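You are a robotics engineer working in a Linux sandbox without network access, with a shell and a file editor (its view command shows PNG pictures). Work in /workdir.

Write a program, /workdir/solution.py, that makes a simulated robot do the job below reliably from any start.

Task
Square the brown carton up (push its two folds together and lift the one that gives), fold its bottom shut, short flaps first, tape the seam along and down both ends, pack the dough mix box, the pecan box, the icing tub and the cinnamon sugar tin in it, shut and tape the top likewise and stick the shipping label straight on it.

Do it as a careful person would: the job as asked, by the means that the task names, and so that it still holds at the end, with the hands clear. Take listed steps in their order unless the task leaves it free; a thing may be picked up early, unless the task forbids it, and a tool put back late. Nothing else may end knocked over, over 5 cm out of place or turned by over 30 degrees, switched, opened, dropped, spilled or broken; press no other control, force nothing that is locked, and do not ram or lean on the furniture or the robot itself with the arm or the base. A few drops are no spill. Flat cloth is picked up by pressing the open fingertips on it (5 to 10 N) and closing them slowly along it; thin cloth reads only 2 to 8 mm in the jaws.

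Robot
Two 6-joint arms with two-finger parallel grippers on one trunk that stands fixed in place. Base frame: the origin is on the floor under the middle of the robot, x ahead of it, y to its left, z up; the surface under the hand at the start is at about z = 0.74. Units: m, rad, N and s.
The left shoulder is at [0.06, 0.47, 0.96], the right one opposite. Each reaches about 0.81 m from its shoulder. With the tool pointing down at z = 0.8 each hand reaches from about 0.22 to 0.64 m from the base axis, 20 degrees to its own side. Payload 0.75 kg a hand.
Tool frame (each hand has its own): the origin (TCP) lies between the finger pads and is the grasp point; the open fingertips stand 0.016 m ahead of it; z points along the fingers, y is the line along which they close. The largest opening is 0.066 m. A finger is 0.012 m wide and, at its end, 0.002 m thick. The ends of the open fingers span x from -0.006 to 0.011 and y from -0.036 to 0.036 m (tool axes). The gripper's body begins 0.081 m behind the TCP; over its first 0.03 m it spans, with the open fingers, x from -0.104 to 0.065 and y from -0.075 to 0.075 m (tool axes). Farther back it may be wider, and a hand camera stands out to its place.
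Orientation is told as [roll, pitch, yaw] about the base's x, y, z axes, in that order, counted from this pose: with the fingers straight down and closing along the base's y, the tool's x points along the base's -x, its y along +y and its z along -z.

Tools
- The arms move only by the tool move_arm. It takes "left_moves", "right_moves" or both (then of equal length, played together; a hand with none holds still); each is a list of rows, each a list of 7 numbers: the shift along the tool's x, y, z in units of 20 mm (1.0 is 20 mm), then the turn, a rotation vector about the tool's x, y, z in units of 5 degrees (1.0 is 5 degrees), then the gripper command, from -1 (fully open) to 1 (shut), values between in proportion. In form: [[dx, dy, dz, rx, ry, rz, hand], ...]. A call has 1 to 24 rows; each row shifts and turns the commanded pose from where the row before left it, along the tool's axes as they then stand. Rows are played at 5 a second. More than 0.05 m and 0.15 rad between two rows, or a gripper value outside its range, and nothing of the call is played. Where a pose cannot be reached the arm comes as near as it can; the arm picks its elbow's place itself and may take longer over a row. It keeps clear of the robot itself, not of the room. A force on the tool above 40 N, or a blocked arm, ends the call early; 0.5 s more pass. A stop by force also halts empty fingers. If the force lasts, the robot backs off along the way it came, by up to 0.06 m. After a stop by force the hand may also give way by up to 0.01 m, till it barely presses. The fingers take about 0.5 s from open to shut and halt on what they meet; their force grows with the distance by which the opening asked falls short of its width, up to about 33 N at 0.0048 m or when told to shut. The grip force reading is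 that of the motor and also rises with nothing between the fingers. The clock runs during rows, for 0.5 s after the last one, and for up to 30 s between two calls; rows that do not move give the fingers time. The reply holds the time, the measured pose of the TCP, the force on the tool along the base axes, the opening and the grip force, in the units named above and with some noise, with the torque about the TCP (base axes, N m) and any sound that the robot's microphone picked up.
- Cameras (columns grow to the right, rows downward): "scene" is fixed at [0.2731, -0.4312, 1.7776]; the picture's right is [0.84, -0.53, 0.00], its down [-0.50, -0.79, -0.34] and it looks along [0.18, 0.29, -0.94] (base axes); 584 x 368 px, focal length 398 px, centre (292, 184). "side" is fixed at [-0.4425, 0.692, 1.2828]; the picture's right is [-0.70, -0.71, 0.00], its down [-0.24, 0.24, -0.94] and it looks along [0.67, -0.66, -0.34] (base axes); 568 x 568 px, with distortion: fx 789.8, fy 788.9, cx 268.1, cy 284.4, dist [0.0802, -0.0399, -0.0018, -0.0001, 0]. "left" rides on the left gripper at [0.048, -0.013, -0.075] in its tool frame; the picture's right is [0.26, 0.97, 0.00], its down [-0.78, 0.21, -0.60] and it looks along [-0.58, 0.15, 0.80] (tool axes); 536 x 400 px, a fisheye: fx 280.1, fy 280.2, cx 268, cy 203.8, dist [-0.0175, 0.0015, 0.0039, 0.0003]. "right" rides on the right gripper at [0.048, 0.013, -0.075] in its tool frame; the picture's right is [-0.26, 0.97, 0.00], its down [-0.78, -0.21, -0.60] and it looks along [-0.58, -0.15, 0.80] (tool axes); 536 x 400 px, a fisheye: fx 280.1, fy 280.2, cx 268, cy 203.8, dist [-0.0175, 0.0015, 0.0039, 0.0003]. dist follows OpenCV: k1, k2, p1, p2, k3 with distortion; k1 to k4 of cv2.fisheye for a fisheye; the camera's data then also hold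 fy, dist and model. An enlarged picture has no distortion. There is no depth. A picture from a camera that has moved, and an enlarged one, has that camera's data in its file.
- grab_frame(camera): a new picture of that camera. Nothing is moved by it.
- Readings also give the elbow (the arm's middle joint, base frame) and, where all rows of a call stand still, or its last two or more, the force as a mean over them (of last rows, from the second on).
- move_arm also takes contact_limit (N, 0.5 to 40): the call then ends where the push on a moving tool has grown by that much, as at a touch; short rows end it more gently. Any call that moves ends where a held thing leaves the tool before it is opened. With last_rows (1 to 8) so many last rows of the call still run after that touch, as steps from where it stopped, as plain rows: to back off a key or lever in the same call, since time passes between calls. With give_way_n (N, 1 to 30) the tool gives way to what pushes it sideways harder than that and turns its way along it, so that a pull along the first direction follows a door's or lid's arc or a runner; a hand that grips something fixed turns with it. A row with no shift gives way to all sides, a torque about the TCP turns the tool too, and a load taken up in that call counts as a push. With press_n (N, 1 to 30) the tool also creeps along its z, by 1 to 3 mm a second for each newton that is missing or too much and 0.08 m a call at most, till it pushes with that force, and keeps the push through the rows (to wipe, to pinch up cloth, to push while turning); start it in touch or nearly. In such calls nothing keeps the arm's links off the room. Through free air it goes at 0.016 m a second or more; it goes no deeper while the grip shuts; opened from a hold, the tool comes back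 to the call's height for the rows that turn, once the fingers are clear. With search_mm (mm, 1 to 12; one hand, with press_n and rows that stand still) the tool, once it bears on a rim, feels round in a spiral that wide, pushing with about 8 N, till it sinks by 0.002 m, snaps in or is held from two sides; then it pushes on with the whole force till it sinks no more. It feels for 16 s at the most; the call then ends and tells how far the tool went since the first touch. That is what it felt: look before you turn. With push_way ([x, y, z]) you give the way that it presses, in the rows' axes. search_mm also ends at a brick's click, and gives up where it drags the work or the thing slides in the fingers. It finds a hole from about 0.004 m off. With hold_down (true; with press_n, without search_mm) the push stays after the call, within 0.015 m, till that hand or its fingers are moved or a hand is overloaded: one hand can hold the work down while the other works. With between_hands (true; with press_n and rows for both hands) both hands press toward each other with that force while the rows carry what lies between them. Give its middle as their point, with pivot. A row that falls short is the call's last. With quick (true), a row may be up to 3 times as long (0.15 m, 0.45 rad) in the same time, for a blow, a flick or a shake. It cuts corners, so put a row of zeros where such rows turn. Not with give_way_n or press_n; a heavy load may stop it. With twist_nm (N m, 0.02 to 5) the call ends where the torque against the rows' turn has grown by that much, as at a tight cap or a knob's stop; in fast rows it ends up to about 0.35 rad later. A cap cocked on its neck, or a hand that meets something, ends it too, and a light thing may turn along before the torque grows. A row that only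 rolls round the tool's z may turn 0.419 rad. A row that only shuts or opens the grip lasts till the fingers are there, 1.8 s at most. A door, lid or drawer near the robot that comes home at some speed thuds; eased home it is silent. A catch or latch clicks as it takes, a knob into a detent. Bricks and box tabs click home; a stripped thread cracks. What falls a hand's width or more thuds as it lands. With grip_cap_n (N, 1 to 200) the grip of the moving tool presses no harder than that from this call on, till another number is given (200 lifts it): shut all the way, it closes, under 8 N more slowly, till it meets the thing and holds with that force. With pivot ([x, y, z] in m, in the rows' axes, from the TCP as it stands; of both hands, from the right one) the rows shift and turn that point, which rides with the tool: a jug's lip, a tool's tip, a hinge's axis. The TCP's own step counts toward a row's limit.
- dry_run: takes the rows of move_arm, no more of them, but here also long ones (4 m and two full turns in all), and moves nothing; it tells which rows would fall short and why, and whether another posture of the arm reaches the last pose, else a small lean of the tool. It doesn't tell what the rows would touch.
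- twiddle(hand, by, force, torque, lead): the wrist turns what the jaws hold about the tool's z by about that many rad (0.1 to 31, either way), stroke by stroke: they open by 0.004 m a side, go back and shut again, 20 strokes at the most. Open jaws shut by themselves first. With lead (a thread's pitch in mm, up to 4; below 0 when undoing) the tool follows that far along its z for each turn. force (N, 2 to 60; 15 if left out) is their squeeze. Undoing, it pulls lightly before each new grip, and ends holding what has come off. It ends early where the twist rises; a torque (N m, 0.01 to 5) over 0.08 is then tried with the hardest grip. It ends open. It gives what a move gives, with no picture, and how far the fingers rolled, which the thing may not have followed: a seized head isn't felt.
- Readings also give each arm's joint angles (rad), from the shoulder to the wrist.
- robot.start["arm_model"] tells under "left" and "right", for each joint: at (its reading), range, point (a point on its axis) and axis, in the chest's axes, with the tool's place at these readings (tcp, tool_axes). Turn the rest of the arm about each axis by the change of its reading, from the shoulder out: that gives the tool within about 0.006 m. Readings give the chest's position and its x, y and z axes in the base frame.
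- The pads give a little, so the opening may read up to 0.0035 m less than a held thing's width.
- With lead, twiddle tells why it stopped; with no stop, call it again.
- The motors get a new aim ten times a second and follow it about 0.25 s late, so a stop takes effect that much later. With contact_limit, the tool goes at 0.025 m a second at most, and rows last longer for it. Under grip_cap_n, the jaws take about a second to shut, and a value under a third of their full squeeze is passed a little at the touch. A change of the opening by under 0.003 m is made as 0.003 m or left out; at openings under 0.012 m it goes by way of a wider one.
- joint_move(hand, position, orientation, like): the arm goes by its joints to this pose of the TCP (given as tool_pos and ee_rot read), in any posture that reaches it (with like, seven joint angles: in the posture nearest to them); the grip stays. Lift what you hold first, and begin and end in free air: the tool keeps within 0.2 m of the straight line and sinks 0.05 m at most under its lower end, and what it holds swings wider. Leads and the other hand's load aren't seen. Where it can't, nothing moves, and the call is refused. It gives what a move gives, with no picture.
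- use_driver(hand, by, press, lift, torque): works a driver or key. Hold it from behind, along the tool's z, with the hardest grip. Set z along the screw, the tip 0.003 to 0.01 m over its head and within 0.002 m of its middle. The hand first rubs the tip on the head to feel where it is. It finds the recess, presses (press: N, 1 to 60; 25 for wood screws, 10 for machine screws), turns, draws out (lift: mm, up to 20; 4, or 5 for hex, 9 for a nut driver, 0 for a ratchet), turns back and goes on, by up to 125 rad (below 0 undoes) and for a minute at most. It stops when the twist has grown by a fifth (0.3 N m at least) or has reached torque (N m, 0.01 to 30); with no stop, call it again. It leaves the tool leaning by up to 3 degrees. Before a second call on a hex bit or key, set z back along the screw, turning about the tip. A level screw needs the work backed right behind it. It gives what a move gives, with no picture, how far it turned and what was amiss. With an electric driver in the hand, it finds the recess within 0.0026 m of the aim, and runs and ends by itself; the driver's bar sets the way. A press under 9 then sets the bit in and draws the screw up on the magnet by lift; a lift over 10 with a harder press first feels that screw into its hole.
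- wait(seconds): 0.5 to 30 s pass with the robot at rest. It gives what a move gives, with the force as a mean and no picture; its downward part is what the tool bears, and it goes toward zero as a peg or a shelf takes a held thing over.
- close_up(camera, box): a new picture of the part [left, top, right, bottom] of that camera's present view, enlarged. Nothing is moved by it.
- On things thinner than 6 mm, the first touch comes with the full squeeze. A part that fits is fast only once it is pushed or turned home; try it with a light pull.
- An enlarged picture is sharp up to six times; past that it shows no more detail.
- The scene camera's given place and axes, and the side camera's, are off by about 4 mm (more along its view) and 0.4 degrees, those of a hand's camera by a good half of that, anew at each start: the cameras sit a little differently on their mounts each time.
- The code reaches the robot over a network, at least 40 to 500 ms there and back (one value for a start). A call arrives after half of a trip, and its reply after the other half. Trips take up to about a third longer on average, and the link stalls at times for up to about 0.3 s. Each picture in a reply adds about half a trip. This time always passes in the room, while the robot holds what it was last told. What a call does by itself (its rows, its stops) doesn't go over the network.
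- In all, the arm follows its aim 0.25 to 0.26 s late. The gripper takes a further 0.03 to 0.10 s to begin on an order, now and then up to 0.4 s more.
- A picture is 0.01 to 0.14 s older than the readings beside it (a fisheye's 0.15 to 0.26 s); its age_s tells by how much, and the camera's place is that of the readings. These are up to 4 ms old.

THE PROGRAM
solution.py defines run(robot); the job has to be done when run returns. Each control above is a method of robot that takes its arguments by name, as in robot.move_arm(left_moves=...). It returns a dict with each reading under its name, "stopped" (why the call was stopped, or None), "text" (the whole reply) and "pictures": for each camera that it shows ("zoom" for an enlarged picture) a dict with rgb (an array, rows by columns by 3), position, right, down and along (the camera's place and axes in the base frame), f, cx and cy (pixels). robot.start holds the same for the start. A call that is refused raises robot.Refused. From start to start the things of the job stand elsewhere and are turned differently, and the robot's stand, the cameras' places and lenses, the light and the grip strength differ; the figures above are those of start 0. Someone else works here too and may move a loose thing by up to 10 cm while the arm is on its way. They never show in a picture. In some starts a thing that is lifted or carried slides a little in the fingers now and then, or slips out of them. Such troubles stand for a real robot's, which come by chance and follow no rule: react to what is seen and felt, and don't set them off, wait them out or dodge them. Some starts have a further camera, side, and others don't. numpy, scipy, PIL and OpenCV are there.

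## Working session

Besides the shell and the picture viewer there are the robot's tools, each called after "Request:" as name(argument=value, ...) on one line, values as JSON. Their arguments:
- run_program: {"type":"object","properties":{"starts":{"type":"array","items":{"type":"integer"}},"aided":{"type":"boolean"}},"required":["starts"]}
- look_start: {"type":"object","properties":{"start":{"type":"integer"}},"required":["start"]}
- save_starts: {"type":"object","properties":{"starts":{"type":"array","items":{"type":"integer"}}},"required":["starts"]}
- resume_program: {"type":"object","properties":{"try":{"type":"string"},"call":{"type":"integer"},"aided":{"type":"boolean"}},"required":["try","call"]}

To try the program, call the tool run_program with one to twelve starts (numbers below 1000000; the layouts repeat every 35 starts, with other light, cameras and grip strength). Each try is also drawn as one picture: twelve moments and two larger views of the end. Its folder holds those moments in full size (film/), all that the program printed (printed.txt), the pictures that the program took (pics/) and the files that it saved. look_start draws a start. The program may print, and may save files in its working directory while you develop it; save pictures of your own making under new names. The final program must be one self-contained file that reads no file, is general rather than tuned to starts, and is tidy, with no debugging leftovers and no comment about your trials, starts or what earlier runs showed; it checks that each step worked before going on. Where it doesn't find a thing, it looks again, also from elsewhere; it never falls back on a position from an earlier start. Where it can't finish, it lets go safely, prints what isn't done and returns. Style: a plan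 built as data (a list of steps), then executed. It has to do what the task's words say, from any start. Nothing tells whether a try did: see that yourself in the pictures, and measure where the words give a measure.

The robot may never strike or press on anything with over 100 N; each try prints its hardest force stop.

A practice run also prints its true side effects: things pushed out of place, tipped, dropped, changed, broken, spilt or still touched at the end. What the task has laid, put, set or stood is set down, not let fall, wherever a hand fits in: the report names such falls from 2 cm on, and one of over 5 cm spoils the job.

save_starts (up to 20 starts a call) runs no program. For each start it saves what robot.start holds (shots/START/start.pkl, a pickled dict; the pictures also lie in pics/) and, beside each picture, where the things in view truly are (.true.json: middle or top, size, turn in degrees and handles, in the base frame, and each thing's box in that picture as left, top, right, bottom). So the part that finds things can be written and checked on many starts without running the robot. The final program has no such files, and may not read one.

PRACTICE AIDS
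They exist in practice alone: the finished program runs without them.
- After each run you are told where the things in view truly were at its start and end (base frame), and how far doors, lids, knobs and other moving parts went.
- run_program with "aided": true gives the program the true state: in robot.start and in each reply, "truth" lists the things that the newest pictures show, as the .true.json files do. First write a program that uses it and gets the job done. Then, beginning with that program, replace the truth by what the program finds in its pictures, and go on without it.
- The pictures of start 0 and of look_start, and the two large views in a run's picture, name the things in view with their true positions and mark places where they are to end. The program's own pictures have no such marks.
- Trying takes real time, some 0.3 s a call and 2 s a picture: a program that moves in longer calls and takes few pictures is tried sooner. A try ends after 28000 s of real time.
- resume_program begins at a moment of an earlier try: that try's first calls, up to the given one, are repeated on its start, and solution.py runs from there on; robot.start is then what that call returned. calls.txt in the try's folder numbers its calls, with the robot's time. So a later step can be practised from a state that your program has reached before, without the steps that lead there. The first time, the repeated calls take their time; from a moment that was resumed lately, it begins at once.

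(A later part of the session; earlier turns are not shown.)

```bash
cd /workdir && cat src/dev.py src/g_plan.py src/z_try.py; cat tmp/b.sh tmp/sh2.sh tmp/off.py tmp/vis.py tmp/ed.py; tail -n 30 runs/094_start24/calls.txt | cut -c1-260; cat runs/094_start24/log.txt
```

```text
np.set_printoptions(precision=4, suppress=True, linewidth=200)
LOG=open('log.txt','a'); J=None; CAM='side'
def log(*a): print(*a,file=LOG,flush=True)
def truth(r,name):
    for t in r.get('truth',[]):
        if t['name']==name: return t
def brief(T):
    o=[]
    for t in T:
        n=t['name']
        if n=='brown carton': o.append('BOX%.0f,%.0f,%.0f/y%.0f/t%s'%(*np.array(t['centre'])*1000,t['yaw'],t['tilt']))
        elif 'now' in t and (abs(t['now'])>2.5 and 'back wall' not in n and 'right wall' not in n): o.append(''.join(w[0] if w!='back' else 'K' for w in n.split()[2:]).replace('f','F',1).replace('bF','b').replace('tF','t').replace('bf','b').replace('tf','t')+'%.0f'%t['now'])
        elif n in [g.name for g in GOODS] and J.box: o.append('%s%.0f,%.0f,%.0f/%s'%(n[:3],*((np.array(t['centre'])-J.box.c)@J.box.R*1000),t['tilt']))
        elif "gun" in n and J.box and (t['tilt'] or len(J.right.load)): o.append('GUN%.0f,%.0f,%.0f/t%s'%(*((np.array(t['centre'])-J.box.c)@J.box.R*1000),t['tilt']))
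    return ' '.join(sorted(o))
def note(tag,*ways):
    log(tag,' | '.join('%s %s m%.2f q%s'%(w.hand.name[0],w.option,w.merit,np.round(w.q[0]/DEG).astype(int)) for w in ways))
def see(tag,cam='side',P=None,half=0.24):
    A=J.arms; T=[]
    if cam:
        if cam=='side' and not has_side(): cam='scene'
        V=VIEWS.get(cam) or VIEWS.setdefault(cam,A.look(cam)); P=vec(0.4,-0.17,0.92) if P is None else P
        h=half*V.f[0]/np.linalg.norm(P-V.p); c=V.project(P); H,W=V.rgb.shape[:2]; h=min(h,H/2-1); c=np.clip(c,h,vec(W,H)-h)
        T=A.robot.close_up(camera=cam,box=[float(x) for x in (*(c-h),*(c+h))]).get('truth',[])
    else: T=A.reply.get('truth',[])
    s=f"{tag} #{CALLS[0]} "
    for h in A.hands:
        t=str(np.round((h.p-h.goal.p)*1000).astype(int))
        if h.side>0 and np.linalg.norm(h.p-PREV[0])<0.001: continue
        if h.side>0: PREV[0]=h.p
        if np.linalg.norm(h.p[:2]-vec(0.4,-0.2))<0.42: s+=f"|{h.name[0]} e{np.round((h.p-h.goal.p)*1000).astype(int)} F{np.round(h.force).astype(int)} w{h.width*1000:.0f} "
    b=brief(T).split(); new=[x for x in b if x not in LAST]; LAST[:]=b or LAST
    log(s,A.heard.replace('heard: ','*'),' '.join(new)); A.heard=''
PREV=[0]; VIEWS={}; CALLS=[0]; LAST=[]
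TRUE={}
class Counted:
    def __init__(s,r): s.r=r; s.start=r.start; s.Refused=r.Refused
    def __getattr__(s,n):
        def f(**k):
            CALLS[0]+=1; r=getattr(s.r,n)(**k)
            TRUE.update({t['name']:dict(t,call=CALLS[0]) for t in r.get('truth',[])}); return r
        return f
import pickle,io,zlib,base64,traceback
def freeze(o):
    class P(pickle.Pickler):
        def persistent_id(s,x):
            if isinstance(x,Counted): return 'ROBOT'
            if isinstance(x,type) and globals().get(x.__name__) is x and x is not Rotation: return x.__name__
    f=io.BytesIO(); P(f).dump(o); return zlib.compress(f.getvalue(),3)
def thaw(b,robot=None):
    class U(pickle.Unpickler):
        def persistent_load(s,n): return robot if n=='ROBOT' else globals()[n]
    return U(io.BytesIO(zlib.decompress(b))).load()
def keep(tag,views,x,*rest):
    log('  ',tag,np.round(x,3),np.round(rest,2),'| true',brief([t for t in TRUE.values() if t['call']>CALLS[0]-25]))
    bare=[copy.copy(v) for v in views]
    for v in bare: v.masks=None
    open('view_%04d_%s.pk'%(CALLS[0],tag),'wb').write(freeze(dict(views=bare,x=x,true={n:t for n,t in TRUE.items() if t['call']>CALLS[0]-25},box=J.box,sleeve=J.sleeve)))
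def checkpoint(k):
    E=J.eyes; shots=vars(E).pop('shots',None)
    if shots: dump('cal',errors=E.cameras.errors,shots=shots); showcal(E)
    E.cameras.scene.rgb=E.cameras.scene.rgb*0; r=J.arms.reply; J.arms.reply=None
    open('state_%02d.pk'%k,'wb').write(freeze((CALLS[0],J))); J.arms.reply=r
def begin(robot,state=None):
    global J
    if state: CALLS[0],J=thaw(base64.b64decode(state),Counted(robot)); J.arms.reply=robot.start
    else: J=Job(Counted(robot))
    return J
def steps(first,last):
    for k in range(first,min(last+1,len(PLAN))):
        name,action,*arguments=PLAN[k]; log('==',k,name,'#%d'%CALLS[0])
        try: action(J,*arguments)
        except Unfinished as e: log('UNF',e,'@',[f.lineno for f in traceback.extract_tb(e.__traceback__)][1:],[f.name for f in traceback.extract_tb(e.__traceback__)][1:]); see('failed'); return
        checkpoint(k+1)
def why(A,hand,make,options,touch=(),ignore=(),width=0.0,gap=0.02):
    out=[]
    for o in options:
        P=make(*o[1:]); w=np.maximum(width,[0.033*(1-p.grip) for p in P])
        for fl in (0,1):
            q,room=hand.chain.inverse(np.array([p.p for p in P]),np.array([p.R for p in P]),fl)
            g=A.gaps(hand,q,w,touch,ignore); j=np.abs(np.diff(q,axis=0)).max(initial=0)
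            names=[n for n in A.room if n not in ignore and A.gaps(hand,q,w,touch,[m for m in A.room if m!=n]).min()<0.003]
            sc=min((room.min()-0.07)/0.2,(np.abs(q[:,4]).min()-0.2)/0.2,g.min()/gap,(1-j)*3)
            out.append((sc,'%s fl%d room %.2f@%d q5 %.0f@%d jump %.2f gap %.0f@%d %s q%s'%(o[1:],fl,room.min(),room.argmin(),np.abs(q[:,4]).min()/DEG,np.abs(q[:,4]).argmin(),j,g.min()*1000,g.argmin(),names,np.round(q[room.argmin()]/DEG).astype(int))))
    for s in sorted(out,reverse=True)[:4]: log('   ',s[1])
_choose=Mover.choose
def choose(A,hand,make,options,**k):
    try: return _choose(A,hand,make,options,**k)
    except Unfinished: why(A,hand,make,options,**k); raise
Mover.choose=choose
def has_side():
    if 'side' not in VIEWS:
        try: VIEWS['side']=J.arms.look('side')
        except J.arms.robot.Refused: VIEWS['side']=None
    return VIEWS['side'] is not None
def gun_rel(tag):
    h=J.right; see(tag,P=h.p,half=0.2); r=J.arms.robot.grab_frame(camera='right'); g=truth(r,'red tape gun')
    if g: log('   gun',g['yaw'],g['tilt'],'in tool',np.round((np.array(g['centre'])-h.p)@h.R*1000),'slant',round(np.arccos(-h.R[2,2])/DEG),'w',h.width)
def tell(tag,cam=None,half=0.13):
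    A=J.arms; h=J.right; B=J.box; P=h.p+h.R@h.point
    T=A.reply.get('truth',[])
    if cam:
        V=VIEWS.get(cam) or VIEWS.setdefault(cam,A.look(cam)); c=V.project(P+0.03*UP); k=half*V.f[0]/np.linalg.norm(P-V.p); H,W=V.rgb.shape[:2]; c=np.clip(c,k,vec(W,H)-k)
        T=A.robot.close_up(camera=cam,box=[float(x) for x in (*(c-k),*(c+k))]).get('truth',[])
    b=brief(T).split(); new=[x for x in b if x not in LAST]; LAST[:]=b or LAST
    log('%s #%d vuz%s lag%s w%.1f'%(tag,CALLS[0],np.round((P-B.c)@B.R*1000).astype(int),np.round(h.lag()@B.R*1000).astype(int),h.width*1000),A.heard.replace('heard: ','*'),' '.join(new)); A.heard=''

import pickle
def dump(name,**k):
    def plain(o):
        if isinstance(o,View): return dict(vars(o),VIEW=1)
        if isinstance(o,(list,tuple)): return [plain(x) for x in o]
        if isinstance(o,dict): return {a:plain(b) for a,b in o.items()}
        return o
    pickle.dump(plain(k),open(name+'.pkl','wb'))
def showcal(E):
    log(' cal',*['%s %s'%(n[0],np.round(e[:6]/DEG,1)) for n,e in E.cameras.errors.items() if n!='scene'],'edge %.3f'%E.edge)
def unplain(o):
    if isinstance(o,dict) and 'VIEW' in o: V=View.__new__(View); vars(V).update(o); return V
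    if isinstance(o,list): return [unplain(x) for x in o]
    if isinstance(o,dict): return {a:unplain(b) for a,b in o.items()}
    return o


PLAN = [('look round', Job.survey),
        ('open the carton', Job.unfold),
        ('square the carton', Job.overbend)]
def run(robot):
    J=begin(robot,'eF7t3XtgnFWd8PGkTQtFlxcQFnZFiqxiWQVhkQW0+hQq11igdV9WBaVJk3Ya0qakSaEqCCKFyqgggwjFXRDvIoqKQpUOLsqlrsidoisXuQm8UF12UdZF3iczSZrLzDznPOd3Ls883/4BtDnnd/n8fnNLEM9su/gfdmup/GqfX5x6dF9naf5eZ5VOL80qtnX0L1tZKk6b17equ3/0T6f193X2DcR/vODYQ4/9p9L8Yltv9+L4921Hdizv2nJ3ecey7lJhRrFt5dKu7lJ7a3ysr6OrVPzr5YPLVqze56RFff3d+ywb7B1Y2tHf37G6VHz1Sf3di/qWrxzoH1w0ULooTlA5WSputbyreuSiUnvLOaW5rZ2lc0sLSrPaW9tb2tvWlAqvKU7rGli9onvo0pTFB5XWnlf9+tRi6+zSMcccc/Qr8a/KX9pbBkqda+e2lOK/Faef2r10SWEgDlqctqJv6fKBUmGHwk5DKQo7jySYGv9m5tq5u1SBJv+qBNpqed+ypcs7euOS5xY6li4fRdh6ZaFvsLcrxqsf+frdznl2/vXXRDtec8SjH97xoeiyUy//4t/d8HxUiTxtcMWKodvbFaevXNTR29Eft1iYOXfrUzo/+Q9rL7onKq2JGy22LY4tS4WDh77S9uhbDz9l/9GvrOjoXTb8lZvbdp5y/UW3D9+Ztqi/r+/k4S/N/9m501+908iX4oktWV6j4ulVi32rCr8vD/89mvD3iX9ernQytbfv1AYxLzhvrwvf3bf1TYdefNk779zm5XLLgnUH3fDwldHIn9/c9Y2F/7Tg5fLI7ysx2wrx/JKDzjnx6q/95G3FF6KTPrL4qDN/tfWc4SBz7l95959vuaR19PfVrehbvHhld61dGN9/vY2ovSOD8SwXVXajsPfww6uwb2H/woGF2YV3FuYUDim8u3BY4cjCUYX3FI4rvLfwz4UPFD40eWlGSvjCwT/7m49/7qLyyXte/qpPv+XM8q2Pl+59ekpXecdDNu927ze/Ev3mwT2mXfPHReXXP//Ixue3+0plBHEJrac00FrwyilHnDrj/eUrVn1szd/f+Vj5ntZNf5nxsdY5C6/s2uv7r1kZ/cv203e9c/WL0V2rPnPeaxefUh1r64oGq33ndR//wev3uSt6rGPdv+9242+iR05YsPq1P/p9dbVbF9S62T41fjzHS3bkvP4Xur8zsLm88/fndS47YF20x9rzl21/6K3RfsefO/PQt18U9R3/m7f2v7g5OmP24y/OvuUr5c+1n/H+X3XcWt534Xb/+fhVXyqff9JOZ3T2ba5WOS1+gCyKHyF1H96/+PehX/87vMqPDK/wI8MPwlOXdg0USkdE33no7vPuWPGOYtuSvqEHe9txfSu7Rx7rhcH60ff60rHtF3ffFXXtcuv9+932m2jui4+/dNqPqw6Fj9a4N6ow9+ad/+UNyzaXP3H462ccP+fz0epHFn7vvs23Rr8/50ed9z10QdS99KDuf/rT5mjBAxe2Lf/Il8oXHbTbwjfMuK182ZlPz1q39ovlf/7Q5avvKAwrtC3pX7qidET599UVLbatGFxZ6+Gj8pwXL9P0IYWTGm3UyEPhxRM+ecgBxcfKn/zWJ/5nm4HWOSN/fu67nzp6l39+cVi9pfqsPK1j6bKTGm3Vd6futXz32XdFX3/bCacv3/ah6M5X/vGsthuHt6pyu/FmfW7mmrfdEW/W+x74+lb3Pjkn+uueL//+4TNujc7/+amfu379HuXv9J540X++sjl68zl/ft36o5aVD/37Uz/1xBm3lk/e4517Ht+6rPyDj173q5vi+9WntVPj16X6j9MJT5X1njJHnkKrMdsG+pfGT9qTltX0+ae/8mpX2Gbk+eevCrcUtq28LBb+T+FvCm9obym8Md0rYOEtY5/V6j7KJrzUlce+1MXPhJXXr+07u/fab+SVLX5qrPzhmnv3PmGXkRe1+Lmy8ofbbX7+yFsuGH7Rip88K39YuuCO9buNvJLFz6YJiL+f+OJV9/eVx+px9eOleQGLn+Xr1jfyGqXz2tXoFUP95ap6svqKUegeO9h74iE9GM/kP+IRPByL/zYGfiJGeTZu5A+Nkr9q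9TfO2PfBUrShdO82t9/XVT7251NnRuWToh/duM1nvvvc18t77P72vq6NV5Znfbd31TPHXTn8clVYXp9nxU9/euMTA53R7/5x3YnX/9tj5XU3/vqUjata5xza9+ZPbXPp66P39S5d/dUPvRj96qO9F9606chKxEZP0bfeOuWuNd+7Kzripqv32tz9UHm3Wx/97szhl6rGT9G91960/9sO3Fze54o77+279uryhQ98uuWu2T+P/rLrkVefsue15duumvrz3ic2R88+OPM/Dr//K+WdH3zjHUfdu7F82MZd9zvjom+VD7/1DQfNmF19OimcXf/xt7jy66/n7F/5dU/5skuHfv3VnMq9T46+OBXOLxRHHuANXpLmX3XCthtvuSva500b//bJZQ+Vf/v0Czss/aHKS9IbFh529rp3bS7/4ztOOHzpcd8s9x512/vLGzdGXznu/b2fX/ad8pS9T/vM957cHD1+0tw1G9/y1fIVh+25acXijeUP/df3P/Wes75V/uIbzzjthUOG+103+mpUuDzdU0+8o1clPcpbWnRegQrfqF/JzMcue8s33nFXtKxnzxv7tn2ofPL0hT9+z/BrT+HaRq/k0QkH3jn0qvOab/a13fbknPLu93/26bvjV52XrnnywhvX7xFt/9gHKq86zyx4+LYfHbUsmvPLD63ZFL/q3HbYWUe+r3VZ9MNp3at+MvyqU7g+qePRN+dKrziFclI89WeP4Xea0wrxh8GVpcKrCreuiT8W9Xev6F1dOqY4rdDd0R9/CGyJ3z3Fnz+WVT5mThvo6OztLn0wPndob9+ik0c/Pk1f1L18YOiTTd1XlDXxR6fdznlq9B3ERyqfoh6vvm9rK3T0Lm5weUHl9eiR4ct/iqqPqBsU3paN/8RTD2fkxaX+16tldvUPLiutHezsKE5bOTD0GfqDpZ7jW1tahh/GPe+P/7k+wZdWvHObB666aXjQLS0nfubf/nvWiU9VuuhZ2PDq8FPJMMDvJgD0LI0v9yyL/1Kpbave7o7FvfEHI63qPlip5tnRAVVTPqtSXXUctw9X9XRUfY/+Hwrjee3eCw59cfvnR5P+16s+OfC1x+4b/f3QW55X4sfayGCGvz5KOHK/QjgKMH1RR/9A3/K4/1ka49nwzC5zvnr+pmjT6z79yKqu68tX7/qBrnc8rDSez809v/epP/8kev6j0QEfWn97tP6oV09587mrFACOWPx828f+vDma9b4Ne//wpStGGx3+fXnk640f1tVXgxEANz3ftcevXzqj5+roqT9//Q93z9vouefu4tYDHSu6d18yqDv2u/7h+8f/T98j0fy/u/7+n85+uPzLP773sS+v+53K3u9VeQRfHY38vfo4uFRh7NvP/nzLuns3R8U333LJ5cetHx378O/LI19XHvt5g50aY1/z5B4ffuODm6InXvn2kr+d8ohOz+85cO0hC5/4TlR9/v5EdPlPd/9Of+FCHz3HT3YaPbe9a9V11+3yWPTd5z5w4TYrHtXp+f8NvXQ9e+Xw89ul0d+0Hb/t3t/9gqeeu4uv7u3o7O7dfXF399A3LPWe5T68/d3XztvwaNRy9S9bNj73syj+TmY8SKV1L1z4XPz8dk008uGw+gpxlQLDmQOfeP7GKzdHCxdut/7sE28eXffh35dHvq687nqjf9MDD8y8+dlHojdfsfiCry2/ZfgbuM+oPMRvX7XhX//2rd+Khp7rfjxw1bhvgDT+tGGj5+7iX3X1DS4p7L5s6Wm7d/adpvcK/8xTxXd96+wHoy98+y+XXLr3puj1Qw/c55RGP/IMd/D3b4tBLht+1F+pMPrttt3x7Jd/dVfUf8Bdd9+wfssr/fDvyyNf1xl9R3HGiu5FHcv1Cf7wwxfO23fxfdGUr12w7Q0/uTNa/fSe+219tRJB/NYtfv/21WjoTcGxn7okGqFI/tZgy48O7pr523uiBZ+/7o//2rOFYPj35ZGvaxIsXbR0+ZLdBwY79bbgyRP6Huv8+D1R/4KDumbssCn609DL3U+VCB68o/LaGI38Xf15UPJteOVtTvx611HcIRaIf3jVt3z3lYNLOvp3H4i/aa/1nrd8yPzXzTn619HpP/jsqYe/fGf04qyhV3Qli5E1GPn7yGuEwjpUfygz+lRSe+zJXx99yzdkMRh/up4Rf4a7pXBrsa17dXf8w8C2w4b+NvIdhqmFaT0Lhj4mvDf+S3GrRfHP/Po74lNbzR3+pzEHC1sVtp7fMy8+GH/oGwk7WJze3d/f17+y+klwZfyJr9bnvZFvfb57yv7rFn8uKh922v4d67tOKt/52s5TO368T3TskuXTW65dUd7uIzvv2j3n4PK8z686YKsDht8qz5j84enV1R9lLdT9Ocqvjj/j0g/vu395xicvef+6F4+J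Vnauu7l7+75onwvXvO3LO5xUvueF9tt3f2RZ+Xt/+vqr9/r2jtVv6txSP7/uN8beePUb//uEOxeXT/xsy/07fuKQaId7evvOeeHA6CP/OeNNL2zYP5p970Xb/N/rZkdP3/6qt7z17ftWv5HWs3bK0Hf7j1/aferoR+up/Us6J380nreidd6RU9qnnlsq7FqcMrjf2J+kfrTWT1IPPfP+GerfG+AkAggggAACCCCAAAIIIIAAAggggAACCCCAAAIIIIAAAggggAACCCCAAAIIIIAAAggggAACCCCAAAIIIIAAAggggAACCCCAAAIIIIAAAggggAACCCCAAAIIIIAAAggggAACCCCAAAIIIIAAAggggAACCCCAAAIIIIAAAggggAACCCCAAAIIIIAAAggggAACCCCAAAIIIIAAAggggAACCCCAAAIIIIAAAggggAACCCCAAAIIIIAAAggggAACCCCAAAIIIIAAAggggAACCCCAAAIIIIAAAggggAACCCCAAAIIIIAAAggggAACCCCAAAIIIIAAAggggAACCCCAAAIIIIAAAggggAACCCCAAAIIIIAAAggggAACCCCAAAIIIIAAAggggAACCCCAAAIIIIAAAggggAACCCCAAAIIIIAAAggggAACCCCAAAIIIIAAAggggAACCCCAAAIIIIAAAggggAACCCCAAAIIIIAAAggggAACCCCAAAIIIIAAAggggAACCCCAAAIIIIAAAggggAACCCCAAAIIIIAAAggggAACCCCAAAIIIIAAAggggAACCCCAAAIIIIAAAggggAACCCCAAAIIIIAAAggggAACCCCAAAIIIIAAAggggAACCCCAAAIIIIAAAggggAACCCCAAAIIIIAAAggggAACCCCAAAIIIIAAAggggAACCCCAAAIIIIAAAggggAACCCCAAAIIIIAAAggggAACCCCAAAIIIIAAAggggAACCCCAAAIIIIAAAggggAACCCCAAAIIIIAAAggggAACCCCAAAIIIIAAAggggAACCCCAAAIIIIAAAggggAACCCCAAAIIIIAAAggggAACCCCAAAIIIIAAAggggAACCCCAAAIIIIAAAggggAACCCCAAAIIIIAAAggggAACCCCAAAIIIIAAAggggAACCCCAAAIIIIAAAggggAACCCCAAAIIIIAAAggggAACCCCAAAIIIIAAAggggAACCCCAAAIIIIAAAggggAACCCCAAAIIIIAAAggggAACCCCAAAIIIIAAAggggAACCCCAAAIIIIAAAggggAACCCCAAAIIIIAAAggggAACCCCAAAIIIIAAAggggAACCCCAAAIIIIAAAggggAACCCCAAAIIIIAAAggggAACCCCAAAIIIIAAAggggAACCCCAAAIIIIAAAggggAACCCCAAAIIIIAAAggggAACCCCAAAIIIIAAAggggAACCCCAAAIIIIAAAggggAACCCCAAAIIIIAAAggggAACCCCAAAIIIIAAAggggAACCCCAAAIIIIAAAggggAACCCCAAAIIIIAAAggggAACCCCAAAIIIIAAAggggAACCCCAAAIIIIAAAggggAACCCCAAAIIIIAAAggggAACCCCAAAIIIIAAAggggAACCCCAAAIIIIAAAggggAACCCCAAAIIIIAAAggggAACCCCAAAIIIIAAAggggAACCCCAAAIIIIAAAggggAACCCCAAAIIIIAAAggggAACCCCAAAIIIIAAAggggAACCCCAAAIIIIAAAggggAACCCCAAAIIIIAAAggggAACCCCAAAIIIIAAAggggAACCCCAAAIIIIAAAggggAACCCCAAAIIIIAAAggggAACCCCAAAIIIIAAAggggAACCCCAAAIIIIAAAggggAACCCCAAAIIIIAAAggggAACCCCAAAIIIIAAAggggAACCCCAAAIIIIAAAggggAACCCCAAAIIIIAAAggggAACCCCAAAIIIIAAAggggAACCCCAAAIIIIAAAggggAACCCCAAAIIIIAAAggggAACCCCAAAIIIIAAAggggAACCCCAAAIIIIAAAggggAACCCCAAAIIIIAAAggggAACCCCAAAIIIIAAAggggAACCCCAAAIIIIAAAggggAACCCCAAAIIIIAAAggggAACCCCAAAIIIIAAAggggAACCCCAAAIIIIAAAggggAACCCCAAAIIIIAAAggggAACCCCAAAIIIIAAAggggAACCCCAAAIIIIAAAggggAACCCCAAAIIIIAAAggggAACCCCAAAIIIIAAAggggAACCCCAAAIIIIAAAggggAACCCCAAAIIIIAAAggggAACCCCAAAIIIIAAAggggAACCCCAAAIIIIAAAggggAACCCCAAAIIIIAAAggggAACCCCAAAIIIIAA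AggggAACCCCAAAIIIIAAAggggAACCCCAAAIIIIAAAggggAACCCCAAAIIIIAAAggggAACCCCAAAIIIIAAAggggAACCCCAAAIIIIAAAggggAACCCCAAAIIIIAAAggggAACCCCAAAIIIIAAAggggAACCCCAAAIIIIAAAggggAACCCCAAAIIIIAAAggggAACCCCAAAIIIIAAAggggAACCCCAAAIIIIAAAggggAACCCCAAAIIIIAAAggggAACCCCAAAIIIIAAAggggAACCCCAAAIIIIAAAggggAACCCCAAAIIIIAAAggggAACCCCAAAIIIIAAAggggAACCCCAAAIIIIAAAggggAACCCCAAAIIIIAAAggggAACCCCAAAIIIIAAAggggAACCCCAAAIIIIAAAggggAACCCCAAAIIIIAAAggggAACCCCAAAIIIIAAAggggAACCCCAAAIIIIAAAggggAACCCCAAAIIIIAAAggggAACCCCAAAIIIIAAAggggAACCCCAAAIIIIAAAggggAACCCCAAAIIIIAAAggggAACCCCAAAIIIIAAAggggAACCCCAAAIIIIAAAggggAACCCCAAAIIIIAAAggggAACCCCAAAIIIIAAAggggAACCCCAAAIIIIAAAggggAACCCCAAAIIIIAAAgg< truncated 8355 characters >lfV2iuSY9oU028oOyinSmAzzrKzTXdQe1ppd6LKp16vlrU6rdlTjbduJUbMvdTTjVyUDEle6EtK3hBcUgNjqUpRiVrAHuRprUmuaMyocZn0kEk52Uv0snK3EqeT9KJlHUkha35H6hJvCR7IGVrzXBNADIdQ1LimlGTLsl+PV1jzXFLQDIlREJm9iKlq9A188VIWUjwe5Gyrya5Zr4XKf9TdWnezQoUqx6iSQacsg11p7onU2VO83Sh8V0xX22lsgjxki/ANE8XTvcixGE5rMnPXiRlrQOQdE3y6w5nEGIqAUr9thKTbgmZeNTWAf2umuuGuau2R2JKnZ+vJQZLeUC7qya7kJJtzDVdEPOMDiLoNtV0582NNUnME7qIoNlU8x0XQNZBEUjnJIROT015VkBZw0Ugm5MQGi016VEBZnUZgWRuQqi31KwnBZyVaQRyOQqh3FLTHhSAVrQRyOQqhGJHzXxMgFqNRyCRsxBqHTX1KQFrJR+BPM5CKDXU5IcEsBWEBLI4DKHQUNMfkeBORJJI4jBGYj85OCDBncQkkcNljKR+8vB1Ce/GThIZnMbIw9iTexQgb5hEIL7jEMlmeTghgN6ISSC86xB5mHpyjwLq9ZMIBHcfItksDycE3OsyCcR2HyIPQ1foUQK+dhqJyB5iKJjl4YiEfE0nicA+YuRh6Ao9StDXSiMR10cMBbJcHJGwnwwlEdVPjFwMXaFJCf1JaSSCeoqhQJaLIxL8E6AkQvqKkYuZqzQpMYBxeSQC+ouhQpaLMxIjGAslEc9jjFzMXKVJiRmMySMRzmcMFbJcnBEZwoiUSDCfQXIxcrUmJcYwnEkilN8YamS5OCUxiAqURCDfMXIxcbUmJUbBWqhZZ+mUzF5IRPEfI0tzs12rxDSa4jWkNeV/Qs72gDzFl9iLJonhaQJhpm2SmUq0EeaAPFUlAdocMTwNINC0zTFTiS4CHZCnsiREmyKGJ/9Q0zbFTCWaCHVAnuqSIG2GGJ74g03bDDMV6CHY+XgrTAC1CUJ44w82cRMM1byFYKfjrzBz1OxH8KcfbubsT9W4g3CH47EyY9XMB/CIH3DqzI/VsIGAR+O1NEPWzF73ip6B5JkdrFnhGZiM3xLNeDN72y96BrJndrJmhWdgMn5LNOPN6m2/5lnIntXJmtWdhcn4rdHMN6u3/ZpnIXtWJ2tUdxYG47lGI9+sXvZsnoX0WR2tUd1ZGIznGo18M3rZM3k20md0tiZlZ2Mwnqs0Ac7oXc/i2Uif0dmalJ2NwXiu0gQ4m3c9g2ckfTZna1J1RgbjuUwT4Wze9QyekfTZnK1B1RmZi+8yDYSzedU3eEbyZ3O4BlVnZC7eyzQgzuJV795ZKSCLwzWoOStj8V6ngXEWr3r3zkoBWRxu+pqzMpUA6kyPnMGbAXhnpYRsTPfis4c9SwOlzsHOwi09v5zS0jJ/r7NKp5dm9dwd/3Nhh8JO7S3nlAo7n1taUJrV3to+Jf7NzLVzt2u55KRjfnHPF6KWDRun73HNt8tDIXoeHLpycGHm3K2rgZfMKa2J7/X8plaoeRe0zttlyppSz+PxV9ceeuZhU1X/q6VZ2QLqTBQQfaAkZuNAVgTYi6xMym2d7IVb76xkYy+yMim3dUruhdvKyWZVQG4xrJZJcNcCUovhum7yWRaQWQzLRRLevYDEYrivmozWBcwXw3qJJPAhYLwYPoomp3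UB072wXiAJ/AiYLYafmsnqQMBkMRyURwpfAukXw1fF5HUikHoxnFRHEl8CaffCV73kdSSQbjEcFUcafwJpFsNftWR2JpBiMZzVRiJ/Avp74a9WMjsU0F0Mh6WRyqeA3mL4rJTcTgW0FsNpZSTzKaCzFz7rJLdjAfXFcFwY6fwKqC6G3yrJ7lxAcTGc10VCvwJqe+G3RrJ7EFBZDA9lkdK3gMJi+C6R/B4EkvfCQ1Gk9C+QtBj+K6QCLwIJi+GlJpL6F2i8F/7rowJPAo0Ww1NJpA1BoMFihFAeNXgSqL8XngoibRgC9RYjjOqowptAncXwVg+JwxCovRdh1EYVHgVqLYbHckgdikCNxQilNOrwKDB5LzwWQ+pwBCYuRjiVUYlXgQmL4bUWkocjMH4vwqmLSjwLjFsMz7WQPhyBsXsRTlVU4l1gy2J4L4UCQhOoLEdoRVEPAggggAACCCCAAAIIIIAAAggggAACCCCAAAIIIIAAAggggAACCCCAAAIIIIAAAggggAACCCCAAAIIIIAAAggggAACCCCAAAIIIIAAAggggAACCCCAAAIIIIAAAggggAACCCCAAAIIIIAAAggggAACCCCAAAIIIIAAAggggAACCCCAAAIIIIAAAggggAACCCCAAAIIIIAAAggggAACCCCAAAIIZEagddKvzJROoRYFJu/F2D+xmJjQQQs03ouhrwZdPsVZEkjei5ETlgogbJAC6nsxejLIPihKViDFXvAEIjuCIKMZ7EX1apBdUZSpgPFesBymIwjyvsxe8NIS5HANipLdC548DEYR1FULe8FyBDXhdMXY2guWI908grlldTH4yBLMnHULcbAXPHfoDiWA8672guUIYNgaJTjdC74RpjEZv0ed7wXvOfwOXDG7p73gmUNxPt6OeVwMfrziberJif3uBW9Hkyfk50QAe6H5loOfxrjYlGD2Qu1VZUy5LnTymyOkvUh6Nzq+1vzOzEXnoe1FvXcck+t0oZPfHEHuxcTXlJpF5ndmLjoPdS+2rEa9Cl3o5DdHwHuRUFp+Z+aic/bChXL2crAX2ZuZi4rZCxfK2cvBXmRvZk4qzuxiONHJbxL2Ir+zb9Q5e8Fe1BTI6mIwTssCGV0MyyqEZy/YgSZ6JWGYtgWy+YRhW4X47AU70DwvJMzSukAmnzCsq5CgJYuLwdgcCGRwMRyoyKTI8r/Dzl7I7MDkKBn/l9iztxi2BikadyKraHAXwdgLC8o1UC1ksRsyc4thl0MgenP8rxvYC4FVGBuiNqhwEvvh2AtR47qcollcBMvaYrgwSZujgWXakP7uZWwx/EElZW4MmXQ7vK9nazHC8xuuKIEx2LrrFsZeCMwsGVEgieMQyT0FdMKxjVo6JR+1UAGdUuoqlEMBuY2UokgTYOUJJSk2FsSxAHUVXQKsnL2wNxTFrYiP2avBUmT11vyftESQOqyGSOoc3i5qNOf7qDejmon1NMKqXaEavfa8nlboxtkRXQhnhYkl0u3Q33mxls0D6SOY53QcQb9FXzccw9RPlwYgmOKVC0nTpZc7yh3ZPZiud7s1WYmerlH3t6w0rxs0bdu6eQI4n7ZV1/cyTRVA8boluJ5v2ny6fcmfT1t5Fr+zFesZtOvyqvycNSOaNKuZKozjJg27u+vZyqxRz8WnS2/Wsqvb6XoTumXapFAZjsOYdu3kvmOTcemMG/RZfPrcxm27CJC+PdObAt2ZluDnvkDj9kP4oRF6W+6reMO89qdqnsGwxbTXzQsfipA2u+d7Ms3bjeKFSKolL8ULJJXq32IcgS51Q8h1o5s5lPNyAtYiuacSbMV98UIZBQ0shRJqVD2MZB/qWQM7KYlgJ5ZjMNEmHNcumU7UwUYwyWYTYwk3kJgv4APCFOLhXNJJF++ydulc0hbS8aT7rR9PuvLMfvuiQiSvIRvR2V7Ill2J5qx2G4kseEiGtNFyjZiSJY/GclS7pTRWSMSCWmp6QlixcscGclO6tSxWTMSCWmt7TGCxYscHclG6zRyWWGTC2mx8OLZMoZOjOCjdagpbLiJxrXZu94239dItJxCZn60glnu3+HnMduX249uaqURcu91LVFgvht3KXUS3qWMa22r/psU1vG+1cjfBrfqYBbcJYFZZ0m2blTuKndSix6/bE7DclL3CHUa2bGQQ3hqCQU1KV60V7jKwUqdeDllSsN+LpcIdh7XvlDKDFYeUtWhds1K486BaLbs8bEPCSf02CvcQ04lViiTyFCmKSHNFvnAvEdO07uKOOIaLouMc4nX7CujISzeNMIdu+tTnhev2GC41gdWLsiBWSx0XXLZun9HcmelkkhTRyWt6VrJuv7FMJezcFzSxU2CdqIJ1+w7l1E01mRyKakaZc3J1e48kAyIcRUxFuK6EcGJlhx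DILZ1aNiEXtWRyp4TKDiOMHItcJBkZuXoUI8mUHUgUxZ4Fj1UabxhPgkawYNVQEmWHE0O1a8NzExtuFE4Ax7DaVNcFyg4oRCoC5Uv1G20QwlhHuTzJg8ZVBxZA0mZsrKQ26+dNupn0dVsdNY6bVFXWvi6sqN5+3cTqIWqdFO5HOZxZ1QHeVu5c6aB6g3b2QqlIG4fUG8/ISWkk5bbrJVYOUOOgdDPq8UyqDvKueutqJ5WblN8LtQLtnFJuOzMHpZ2UG6+TWPm+zodf6SYnxktddMAXpc1UWxXeC+k2tOKp9pylc1oAKodVm68dS/X2+HMqdVk8k67owG+Jeyn2K7gX4i1oBlTsOFvHNA2Sjyu2L7cXySVZPqHYcbaOyZup9S+1F/L1a0dUazhrp7QZEi+oCEi970wsxv4BlXYzeMYCnIKC0F5YKF47pEK3WTyi7aBwIdGhXozEi0F9EKl2oVlzZo4rzFn3SGLvInuhW5Wl84nNZvWABa8EiroZdQgtlJ0qpE7NmTqbSiPhUmMAgb2wUXSqmJkatVaxqTiSLjWqoP5d5bqT0rv7unLJ2TtoA9HqXtgoOG3M7I1bueK0JA3vNcie8vnCSpnGQZWVM3jQGKdGgPoMDbLVumSjOMGYGRy3csmCTFtC1c2euBdWyrEVVBk5gwftmNWBaJQsvmKnFmtRMzhtjZKtsKXZCyuF2AyqgZzBo3bkakLYSeUtagaHrVOyHdcMvo3UhdBBzuBZXQ618zUg1C5m51QGZ61TsqVBTC7BUiJvYXWQs3jWEuxECktp/IXN4qx1arYk2+x7oUOczbNOFsNSEn9hszlrnaot2Y4vwVISf2F1hDN61hLuWA1LKUTCpvtGa0ZnrVO2iO7kIBnZi3Rr0bT/cueYqVnaizF0tjIIxE37cxmdB15Wzwrw1gqxhcNSAoGwrEWjpRUAbrQYlsILhI1R0kXJ6lOAXt3pbJJvDVeRfNDTidRrkYe3F+lxEqdZ3YvEY94OpC9O73GX2dOWJhP4XhgsbWYnrVe4pb2oPN3aim0c16Q4Pd7MnjY2rhPAhN5WTSNxTV7jMjto3cJtDSHcpwuTtcjJ206LT/bB7oXZWx/dh11mz9t6vtCNazYu9WyGn6AzO2ftwtVJrZw0nJNuTabptHkze0FXVvi86aD0yhmZkt6tMaczO2b9wlMbZfCi6Rbq62b3RgbHm7Zkni501jStcubujaKkrlyHNfNnUytl7KL5WuTn2xchf19SeO22PH7TB878c4BWA+mdMnRTYi3y9XwR7g+4JNeOvdB6rqgclvQPNNYYFIMK9WkzfcNAKiNXWYtUC5qR6aYucyxK6iDN+x+ArrszBlaGV528iAmtRc7ednp9gzHu7Y2tNzrsRapXESeP2TrPK+MLNnzyqX19XAqjDCl1M3zNiMvkMnsR9NaYjNborv29EMwQ9AitFGc0W5PLglNTeBUxfMW0Qh92UJPZmty1vRcT1E1Kzd/HEY+fSCzvheRa5HIvbH1ETHqAshdhv440515MNE/a0sZfD3yCdsozI0t929bzRW2k1GVWLtqBDz2qmVna2xb2oj502iKH74U+QTv1GaKlvC66F0kwKWvM9VoYfrRPSy61F0krMfT1tDWyF4ZyKa6bf5BU2YjqmRTljb2inqi5ThqypbtutBea/ukqHL2lma15jhu6pbqedi9SqKeqb8ylFCmb44opXJr7+nuR2jpNebyOmL/+pnLX3YvUW2H67iKv374QeGOWZjEmzjkpBnuRXiD1zaShWPi65l6kbs3400ieny/Mn2u1N0dvL1gLAwGDq9pjNb7AXhiMy9lV4zFrB5jUWuMI6SW0K5t4IX3qJrhprKcbYMRM8V56YsUE9Y+lT90EN431dANo7kXqn3Xr1jX5fBNMN30L5ny2I6TszbyslImb5Jq5n+0I6aDNq0qXt1lumftZj5CK2ryqVGmb5pK5n/0IKbAFikqRtYmuCADaD6HvbV6Tfs7mumEu6CCCNrl5Tdopm+2COaGLCHrqAhXpJWzC0wKGLkJoyQsUpJWvGQ8LGDoJoWMvUJBOuqY8K2DoJoS6vkQ96tma9aSEopMYygOQqEY5WdMelFB0E0N1BALVqKZq4nMCis5CqI1BoBy1RM19SoDRWQilSQhUo5SnyQ8JMLoLoTILgWpU0jT7GQFGhyEUpiFQjUKW5j8i4OgwRPI8BIpJTpKDEwKOTkMkjESilhxMPblFCUinMRq3JFFKMloeTkhIOo3RcCgSleRh6sk9Ski6jdGoJ4lKks3ycEJC0nWM+nORqCQPU1foUYLSdYy6bUkUomCWhyMSlM5j1BuMRCF5GLpCjxKUHmLU7EyiDgWyXByRsPQRo9ZwJOrIxdBVmpTA9BGjRm8SZaiQ5eKMBKaXGJ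OnI1FGLmau1KSEpp8YE9uTqEKJLBeHJDQ9xZgwH4kqcjFypSYlNH3FGN+gRBVKZPk4JMHpK8a4CUkUkY+RK3UpwekvxpgWJYpQEsvHIQlOjzG2DEmgiHxMXK1LAU6/IYbblChCTSwnpyRAvcaozkmihJxMXK1NCVC/MdgLtUnrnfI7U5nsPF/ozVzptMxo/EbhdURp1FqH/E40pOxabM1/OKTReK2l+Uet1aHXWYSUXEut+Q+HNBqvtTT/qPU69DqMgJLrqTX/6YBG47WU5p+0ZodepxFOck215j8ezmi8VtL8g9bt0Os4Qkmui5aD86GMxmsdOZizdoteBxJIcm20PFwIZDY+y8jDmLV79DmQQHJrm+XiQiDD8VhGLsas36THiYSRWp8sHzfCmI6/KvIx5RRd+htJEJlTiOXlShDz8VVEXoZs0qev2fjMa+KVm7s+B+Qpd25ma9Kop9l4TGuilZ+7HgfkKXV+ZmvUqafp+EtrpJWfy/4G5ClzfkZr1Kmn6fhLa6SVo8v+JuQnc45Ga9Sqn+n4y2qElafL/kbkJXOeRmvUq5fp+EtqZJWny/5G5CVznkZr1quX8XhLamaVp9veRuQjcZ4Ga9irj/F4y2lolavr3obkIXGuBmvYrIfxeEtpSJWr696G5CFxrgZr2qyH+fhKaUqVq/u+huQhb67matqsh/l4Smkqla/7nobkIW2+5mrcrYcJ+UlpLJWvAH6G5D5rvqZq3q37CfnJaC6Vswh+xuQ6a86GKtCu6wn5yScAlbMQfubkOGvOZirSruMR+Ugn4pS3ID4G5TZn3iYq06/bGXnIJsOUvygeRuUyZf4GKtSxyyG5zyWElMMw7mdlO2MOh2ihZdtTch/fAlIeQwoM7uIvTa3KlQZKnYOdg4OdxekrejsWda8snV6a1VNqbWkp7FDYqb3lnFJh53NLC0qz2lvbp8a/mbl27i4bntllzlfP3xRtet2nH1nVdX35miMe/fCO1zwVDcUqHFyYOXfrxZVffymX1sRX15R6NjSMd8Bjl3d98WMPRQd/+YhfXH3WwzXiXXbp0K+dbxqJ978N4314+7uvnbfh0ajl6l+2bHzuZ1G9+l4/Gm/PKY36feap4ru+dfaD0Re+/ZdLLt17U/TAVSveuc0DY/vdf+jXygWj8WY3jPeHH75w3r6L74umfO2CbW/4yZ014lX6fWn+aLwFDeM9eULfY50fvyfqX3BQ14wdatU38igZ8Ss0jFc+ZP7r5hz96+j0H3z21MNfrlXfhHiDxbburiXdperwd6543xFVkg129iyIh9Xz3vgvxbYVHf0nl4pbdw4u7R1YunxlqbjVku6BjoGB/tJFpZ4z46J6jo/3cuhecav4j7uXrRgotbcUp6/s7e5e1V0qTn9v9R/m73VWZU83NOzjS+/Z8Pl7btgUXT//kA/8+E3njNur4vTFHYuWLl9S6tkxzlic1rF8SW93qX1KcXpn9+q+5V2lI6Lr/u0zJ87675uLratK9R8LRyx+vu1jf94czXrfhr1/+NIV5VGZ+LFQbB1scPPI6o3o8OEIY2/GD8epnX2nlY4Z7FxT2uf/A52vHeY=')
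    steps(1,2)
    pass
#!/bin/bash
# b.sh FIRST LAST [RUN] ['statements']  builds solution.py: plan steps FIRST..LAST, from RUN's checkpoint
cd /workdir
python3 - "$@" <<'P'
import sys,base64,glob,zlib,pickletools
first,last=int(sys.argv[1]),int(sys.argv[2]); run=sys.argv[3] if len(sys.argv)>3 else ''; extra=sys.argv[4] if len(sys.argv)>4 else 'pass'; st=None
if run:
    d=glob.glob('runs/%s*'%run)[0]; b=open(d+'/state_%02d.pk'%first,'rb').read(); st=base64.b64encode(b).decode()
    print('resume',d,'call',next(a for op,a,_ in pickletools.genops(zlib.decompress(b)) if op.name.startswith('BININT')))
open('src/z_try.py','w').write('def run(robot):\n    J=begin(robot,%r)\n    steps(%d,%d)\n    %s\n'%(st,first,last,extra))
P
cat src/[a-d]_*.py src/e*.py src/f*.py src/dev.py src/g_*.py src/z_try.py > solution.py; python3 -m py_compile solution.py
#!/bin/bash
cd /workdir; rm -f tmp/a.png; d=${5:-$(ls -dt runs/* | head -1)}; date +%T; sed 's/  */ /g; s/\[ /[/g' $d/log.txt | cut -c1-220 | tail -${N:-70}
[ "$2" -gt 0 ] && python3 tmp/mont.py tmp/a.png $3 $4 $(ls $d/pics/*$1.png | tail -$2); true
# offline kinematic run over layouts:  [S='[..]'] [V=1] python3 tmp/off.py 'statements'   (J has the layout's inventory)
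import sys,pickle,os,time
os.chdir('/workdir/tmp'); open('log.txt','w').close()
exec(open('../solution.py').read())
VERB=int(os.environ.get('V',0)); OUT=[]
def log(*a):
    if VERB: print(*a)
    elif a and str(a[0]).startswith('   ') and os.environ.get('WHY'): OUT.append('\n'+' '.join(map(str,a)))
def see(*a,**k): pass
tell=see
def note(tag,*ways): OUT.append(tag+' '+','.join('%s%.1f'%(str(tuple(round(float(x),3) if isinstance(x,float) else x for x in w.option)).replace(' ',''),w.merit) for w in ways))
APART=[9,'']
def put(h,pose,q):
    h.goal,h.goal_q,h.p,h.R,h.q=pose,q,pose.p,pose.R,q; h.width=max(0,(1-pose.grip)*0.033)
def play(A,paths,**o):
    for k in range(len(next(iter(paths.values())))):
        for h,P in paths.items():
            q,room=h.chain.nearest(P[k].p,P[k].R,h.q)
            if room<0.02 or abs(q[4])<0.12 or np.abs(q-h.q).max()>0.7: OUT.append('!%s room%.2f q%s'%(h.name[0],room,np.round(q/DEG).astype(int)))
            put(h,P[k],q)
        (a,ra),(b,rb)=(balls(h,h.q,h.width) for h in A.hands)
        d=(np.linalg.norm(a[:,None]-b,axis=-1)-ra[:,None]-rb).min()
        if d<APART[0]: APART[:]=d,OUT[-1].split()[0] if OUT else ''
def jump(A,h,q):
    p,R,_,_=h.chain.forward(q); put(h,Pose(p,R,h.goal.grip),q); return True
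def feel(A,h,w,m,*a,**k):
    A.go(h,h.goal.but(w*m*0.42)); return m*0.42
Arms.play=play; Arms.jump=jump; Arms.take=lambda A,r:None; Arms.feel=feel
class Rb:
    start=pickle.load(open('../shots/24/start.pkl','rb'))
    def wait(**k): pass
Cameras.look=lambda *a,**k:None
def lying(E,prior): E.watch(prior.at(0,0.08),0.3); E.room['carton']=prior.walls(); return prior
def standing(E,prior,*a,**k): E.watch(prior.c-0.03*UP,0.3); return prior
def find(E,thing,*a,**k):
    f=E.places[thing.name]; E.room[thing.name]=[b.moved(*f) for b in thing.blocks]; return f
Eyes.lying=lying; Eyes.standing=standing; Eyes.find=find
INV=pickle.load(open('inv.pkl','rb'))
for s in eval(os.environ.get('S','range(35)')):
    OUT.clear(); APART[:]=9,''; t=time.time(); J=Job(Rb); E=J.eyes; E.places=dict(INV[s]); E.edge=max(E.places.pop('edge'),E.places['carton'][0][0]-0.21)
    E.places.setdefault('tape gun',None); E.places['tape gun']=E.places['tape gun'] or (vec(0.5,-0.7,TABLE),0)
    E.furnish(); J.park(*J.arms.hands)
    for th in (FLAT,GUN,FEEDER,*GOODS): E.find(th)
    foot,facing=E.places['carton']; J.sleeve=Sleeve(foot+0.085*heading(facing+90),facing,2)
    try: exec(sys.argv[1])
    except Unfinished as e: OUT.append('UNF '+str(e))
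    print(s,' '.join(OUT)[:int(os.environ.get('W',300))],'|%.0f %s %.0fs'%(APART[0]*1000,APART[1],time.time()-t))
import os,pickle,sys,time,json,glob
os.chdir('/workdir/tmp'); exec(open('../solution.py').read()); os.chdir('/workdir')
from PIL import Image
def log(*a): 
    if os.environ.get('V'): print(*a)
def undump(f): return unplain(pickle.load(open(f,'rb')))
LY=pickle.load(open('tmp/layouts.pkl','rb'))
def calviews(run):
    s=int(run.split('start')[1])%35; D=undump(run+'/cal.pkl')
    class Rb: start=pickle.load(open(f'shots/{s}/start.pkl','rb'))
    C=Cameras(Mover(Rb)); C.errors=D['errors']; C.palettes={n:Palette([v for m,v,_ in D['shots'] if m==n]) for n in D['errors']}
    W=[C.develop(sh) for sh in D['shots']]
    return W,LY[s],C
COL=dict(card=(170,130,80),orange=(255,120,0),yellow=(255,255,0),red=(255,0,0),green=(0,255,0),blue=(0,100,255),pale=(230,230,230),black=(0,0,0))
def paint(V):
    o=np.zeros_like(V.rgb)+90
    for n,m in V.masks.items(): o[m]=COL[n]
    return o
def outline(V,parts,im=None,col=(255,0,255)):
    o=V.rgb.copy() if im is None else im
    for P in parts:
        P=np.array(P); c=((P-V.p)@V.R); 
        if c[:,2].min()<0.02: continue
        H=cv2.convexHull((c[:,:2]/c[:,2:]).astype(np.float32),returnPoints=False)[:,0]
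        pts=np.concatenate([np.linspace(P[a],P[b],8) for a,b in zip(H,np.roll(H,-1))])
        cv2.polylines(o,[(V.project(pts)*16).astype(np.int32)],True,col,1,cv2.LINE_AA,4)
    return o
def overlay(c,parts):
    o=np.dstack([(c.values*100+128).astype(np.uint8)]*3); m=c.cover(parts).astype(np.uint8); o[(m-cv2.erode(m,np.ones((3,3))))>0]=(255,0,0); return o
def save(ims,cols,f='tmp/a.png',size=None):
    size=size or ims[0].shape[1::-1]; ims=[cv2.resize(i,size,interpolation=cv2.INTER_AREA) for i in ims]; ims+=[ims[0]*0]*(-len(ims)%cols)
    Image.fromarray(np.vstack([np.hstack(ims[k:k+cols]) for k in range(0,len(ims),cols)])).save(f)
def sub(p,*pairs):
    p='/workdir/src/'+p; s=open(p).read()
    for a,b in zip(pairs[::2],pairs[1::2]):
        assert a in s,(p,a)
        s=s.replace(a,b)
    open(p,'w').write(s)
def between(p,a,b,new):
    p='/workdir/src/'+p; s=open(p).read(); i=s.index(a); j=s.index(b,i) if b else len(s)
    open(p,'w').write(s[:i]+new+s[j:])
73 85.0 s joint_move
74 86.0 s wait
75 86.1 s grab_frame
76 87.4 s joint_move
77 88.7 s joint_move
78 89.9 s joint_move
79 91.2 s joint_move
80 92.2 s wait
81 92.3 s grab_frame
82 94.1 s joint_move
83 95.4 s joint_move
84 96.6 s joint_move
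85 97.7 s joint_move
86 99.5 s move_arm
87 100.5 s move_arm
88 101.2 s move_arm
89 102.0 s move_arm
90 102.9 s move_arm
91 103.6 s move_arm
92 104.4 s move_arm
93 105.2 s move_arm
94 106.1 s move_arm
95 106.9 s move_arm
96 108.2 s move_arm
97 109.2 s move_arm
98 110.2 s move_arm
99 111.2 s move_arm
100 112.2 s move_arm
101 112.2 s grab_frame
102 112.3 s close_up
== 1 open the carton #81
unfold l (-0.09, 0, np.float64(0.13), 24, 0) m1.98 q[ 51  18 111  25  36  30] | r (-0.09, 0, np.float64(0.13), 20) m1.99 q[ 27  -1 138  32  39   9]
UNF the table is not felt beside the carton @ [1094] ['unfold']
failed #102 |l e[0 0 0] F[0 2 0] w66 |r e[0 0 0] F[-3  0  2] w66   BOX382,-10,742/y-92/t0
```

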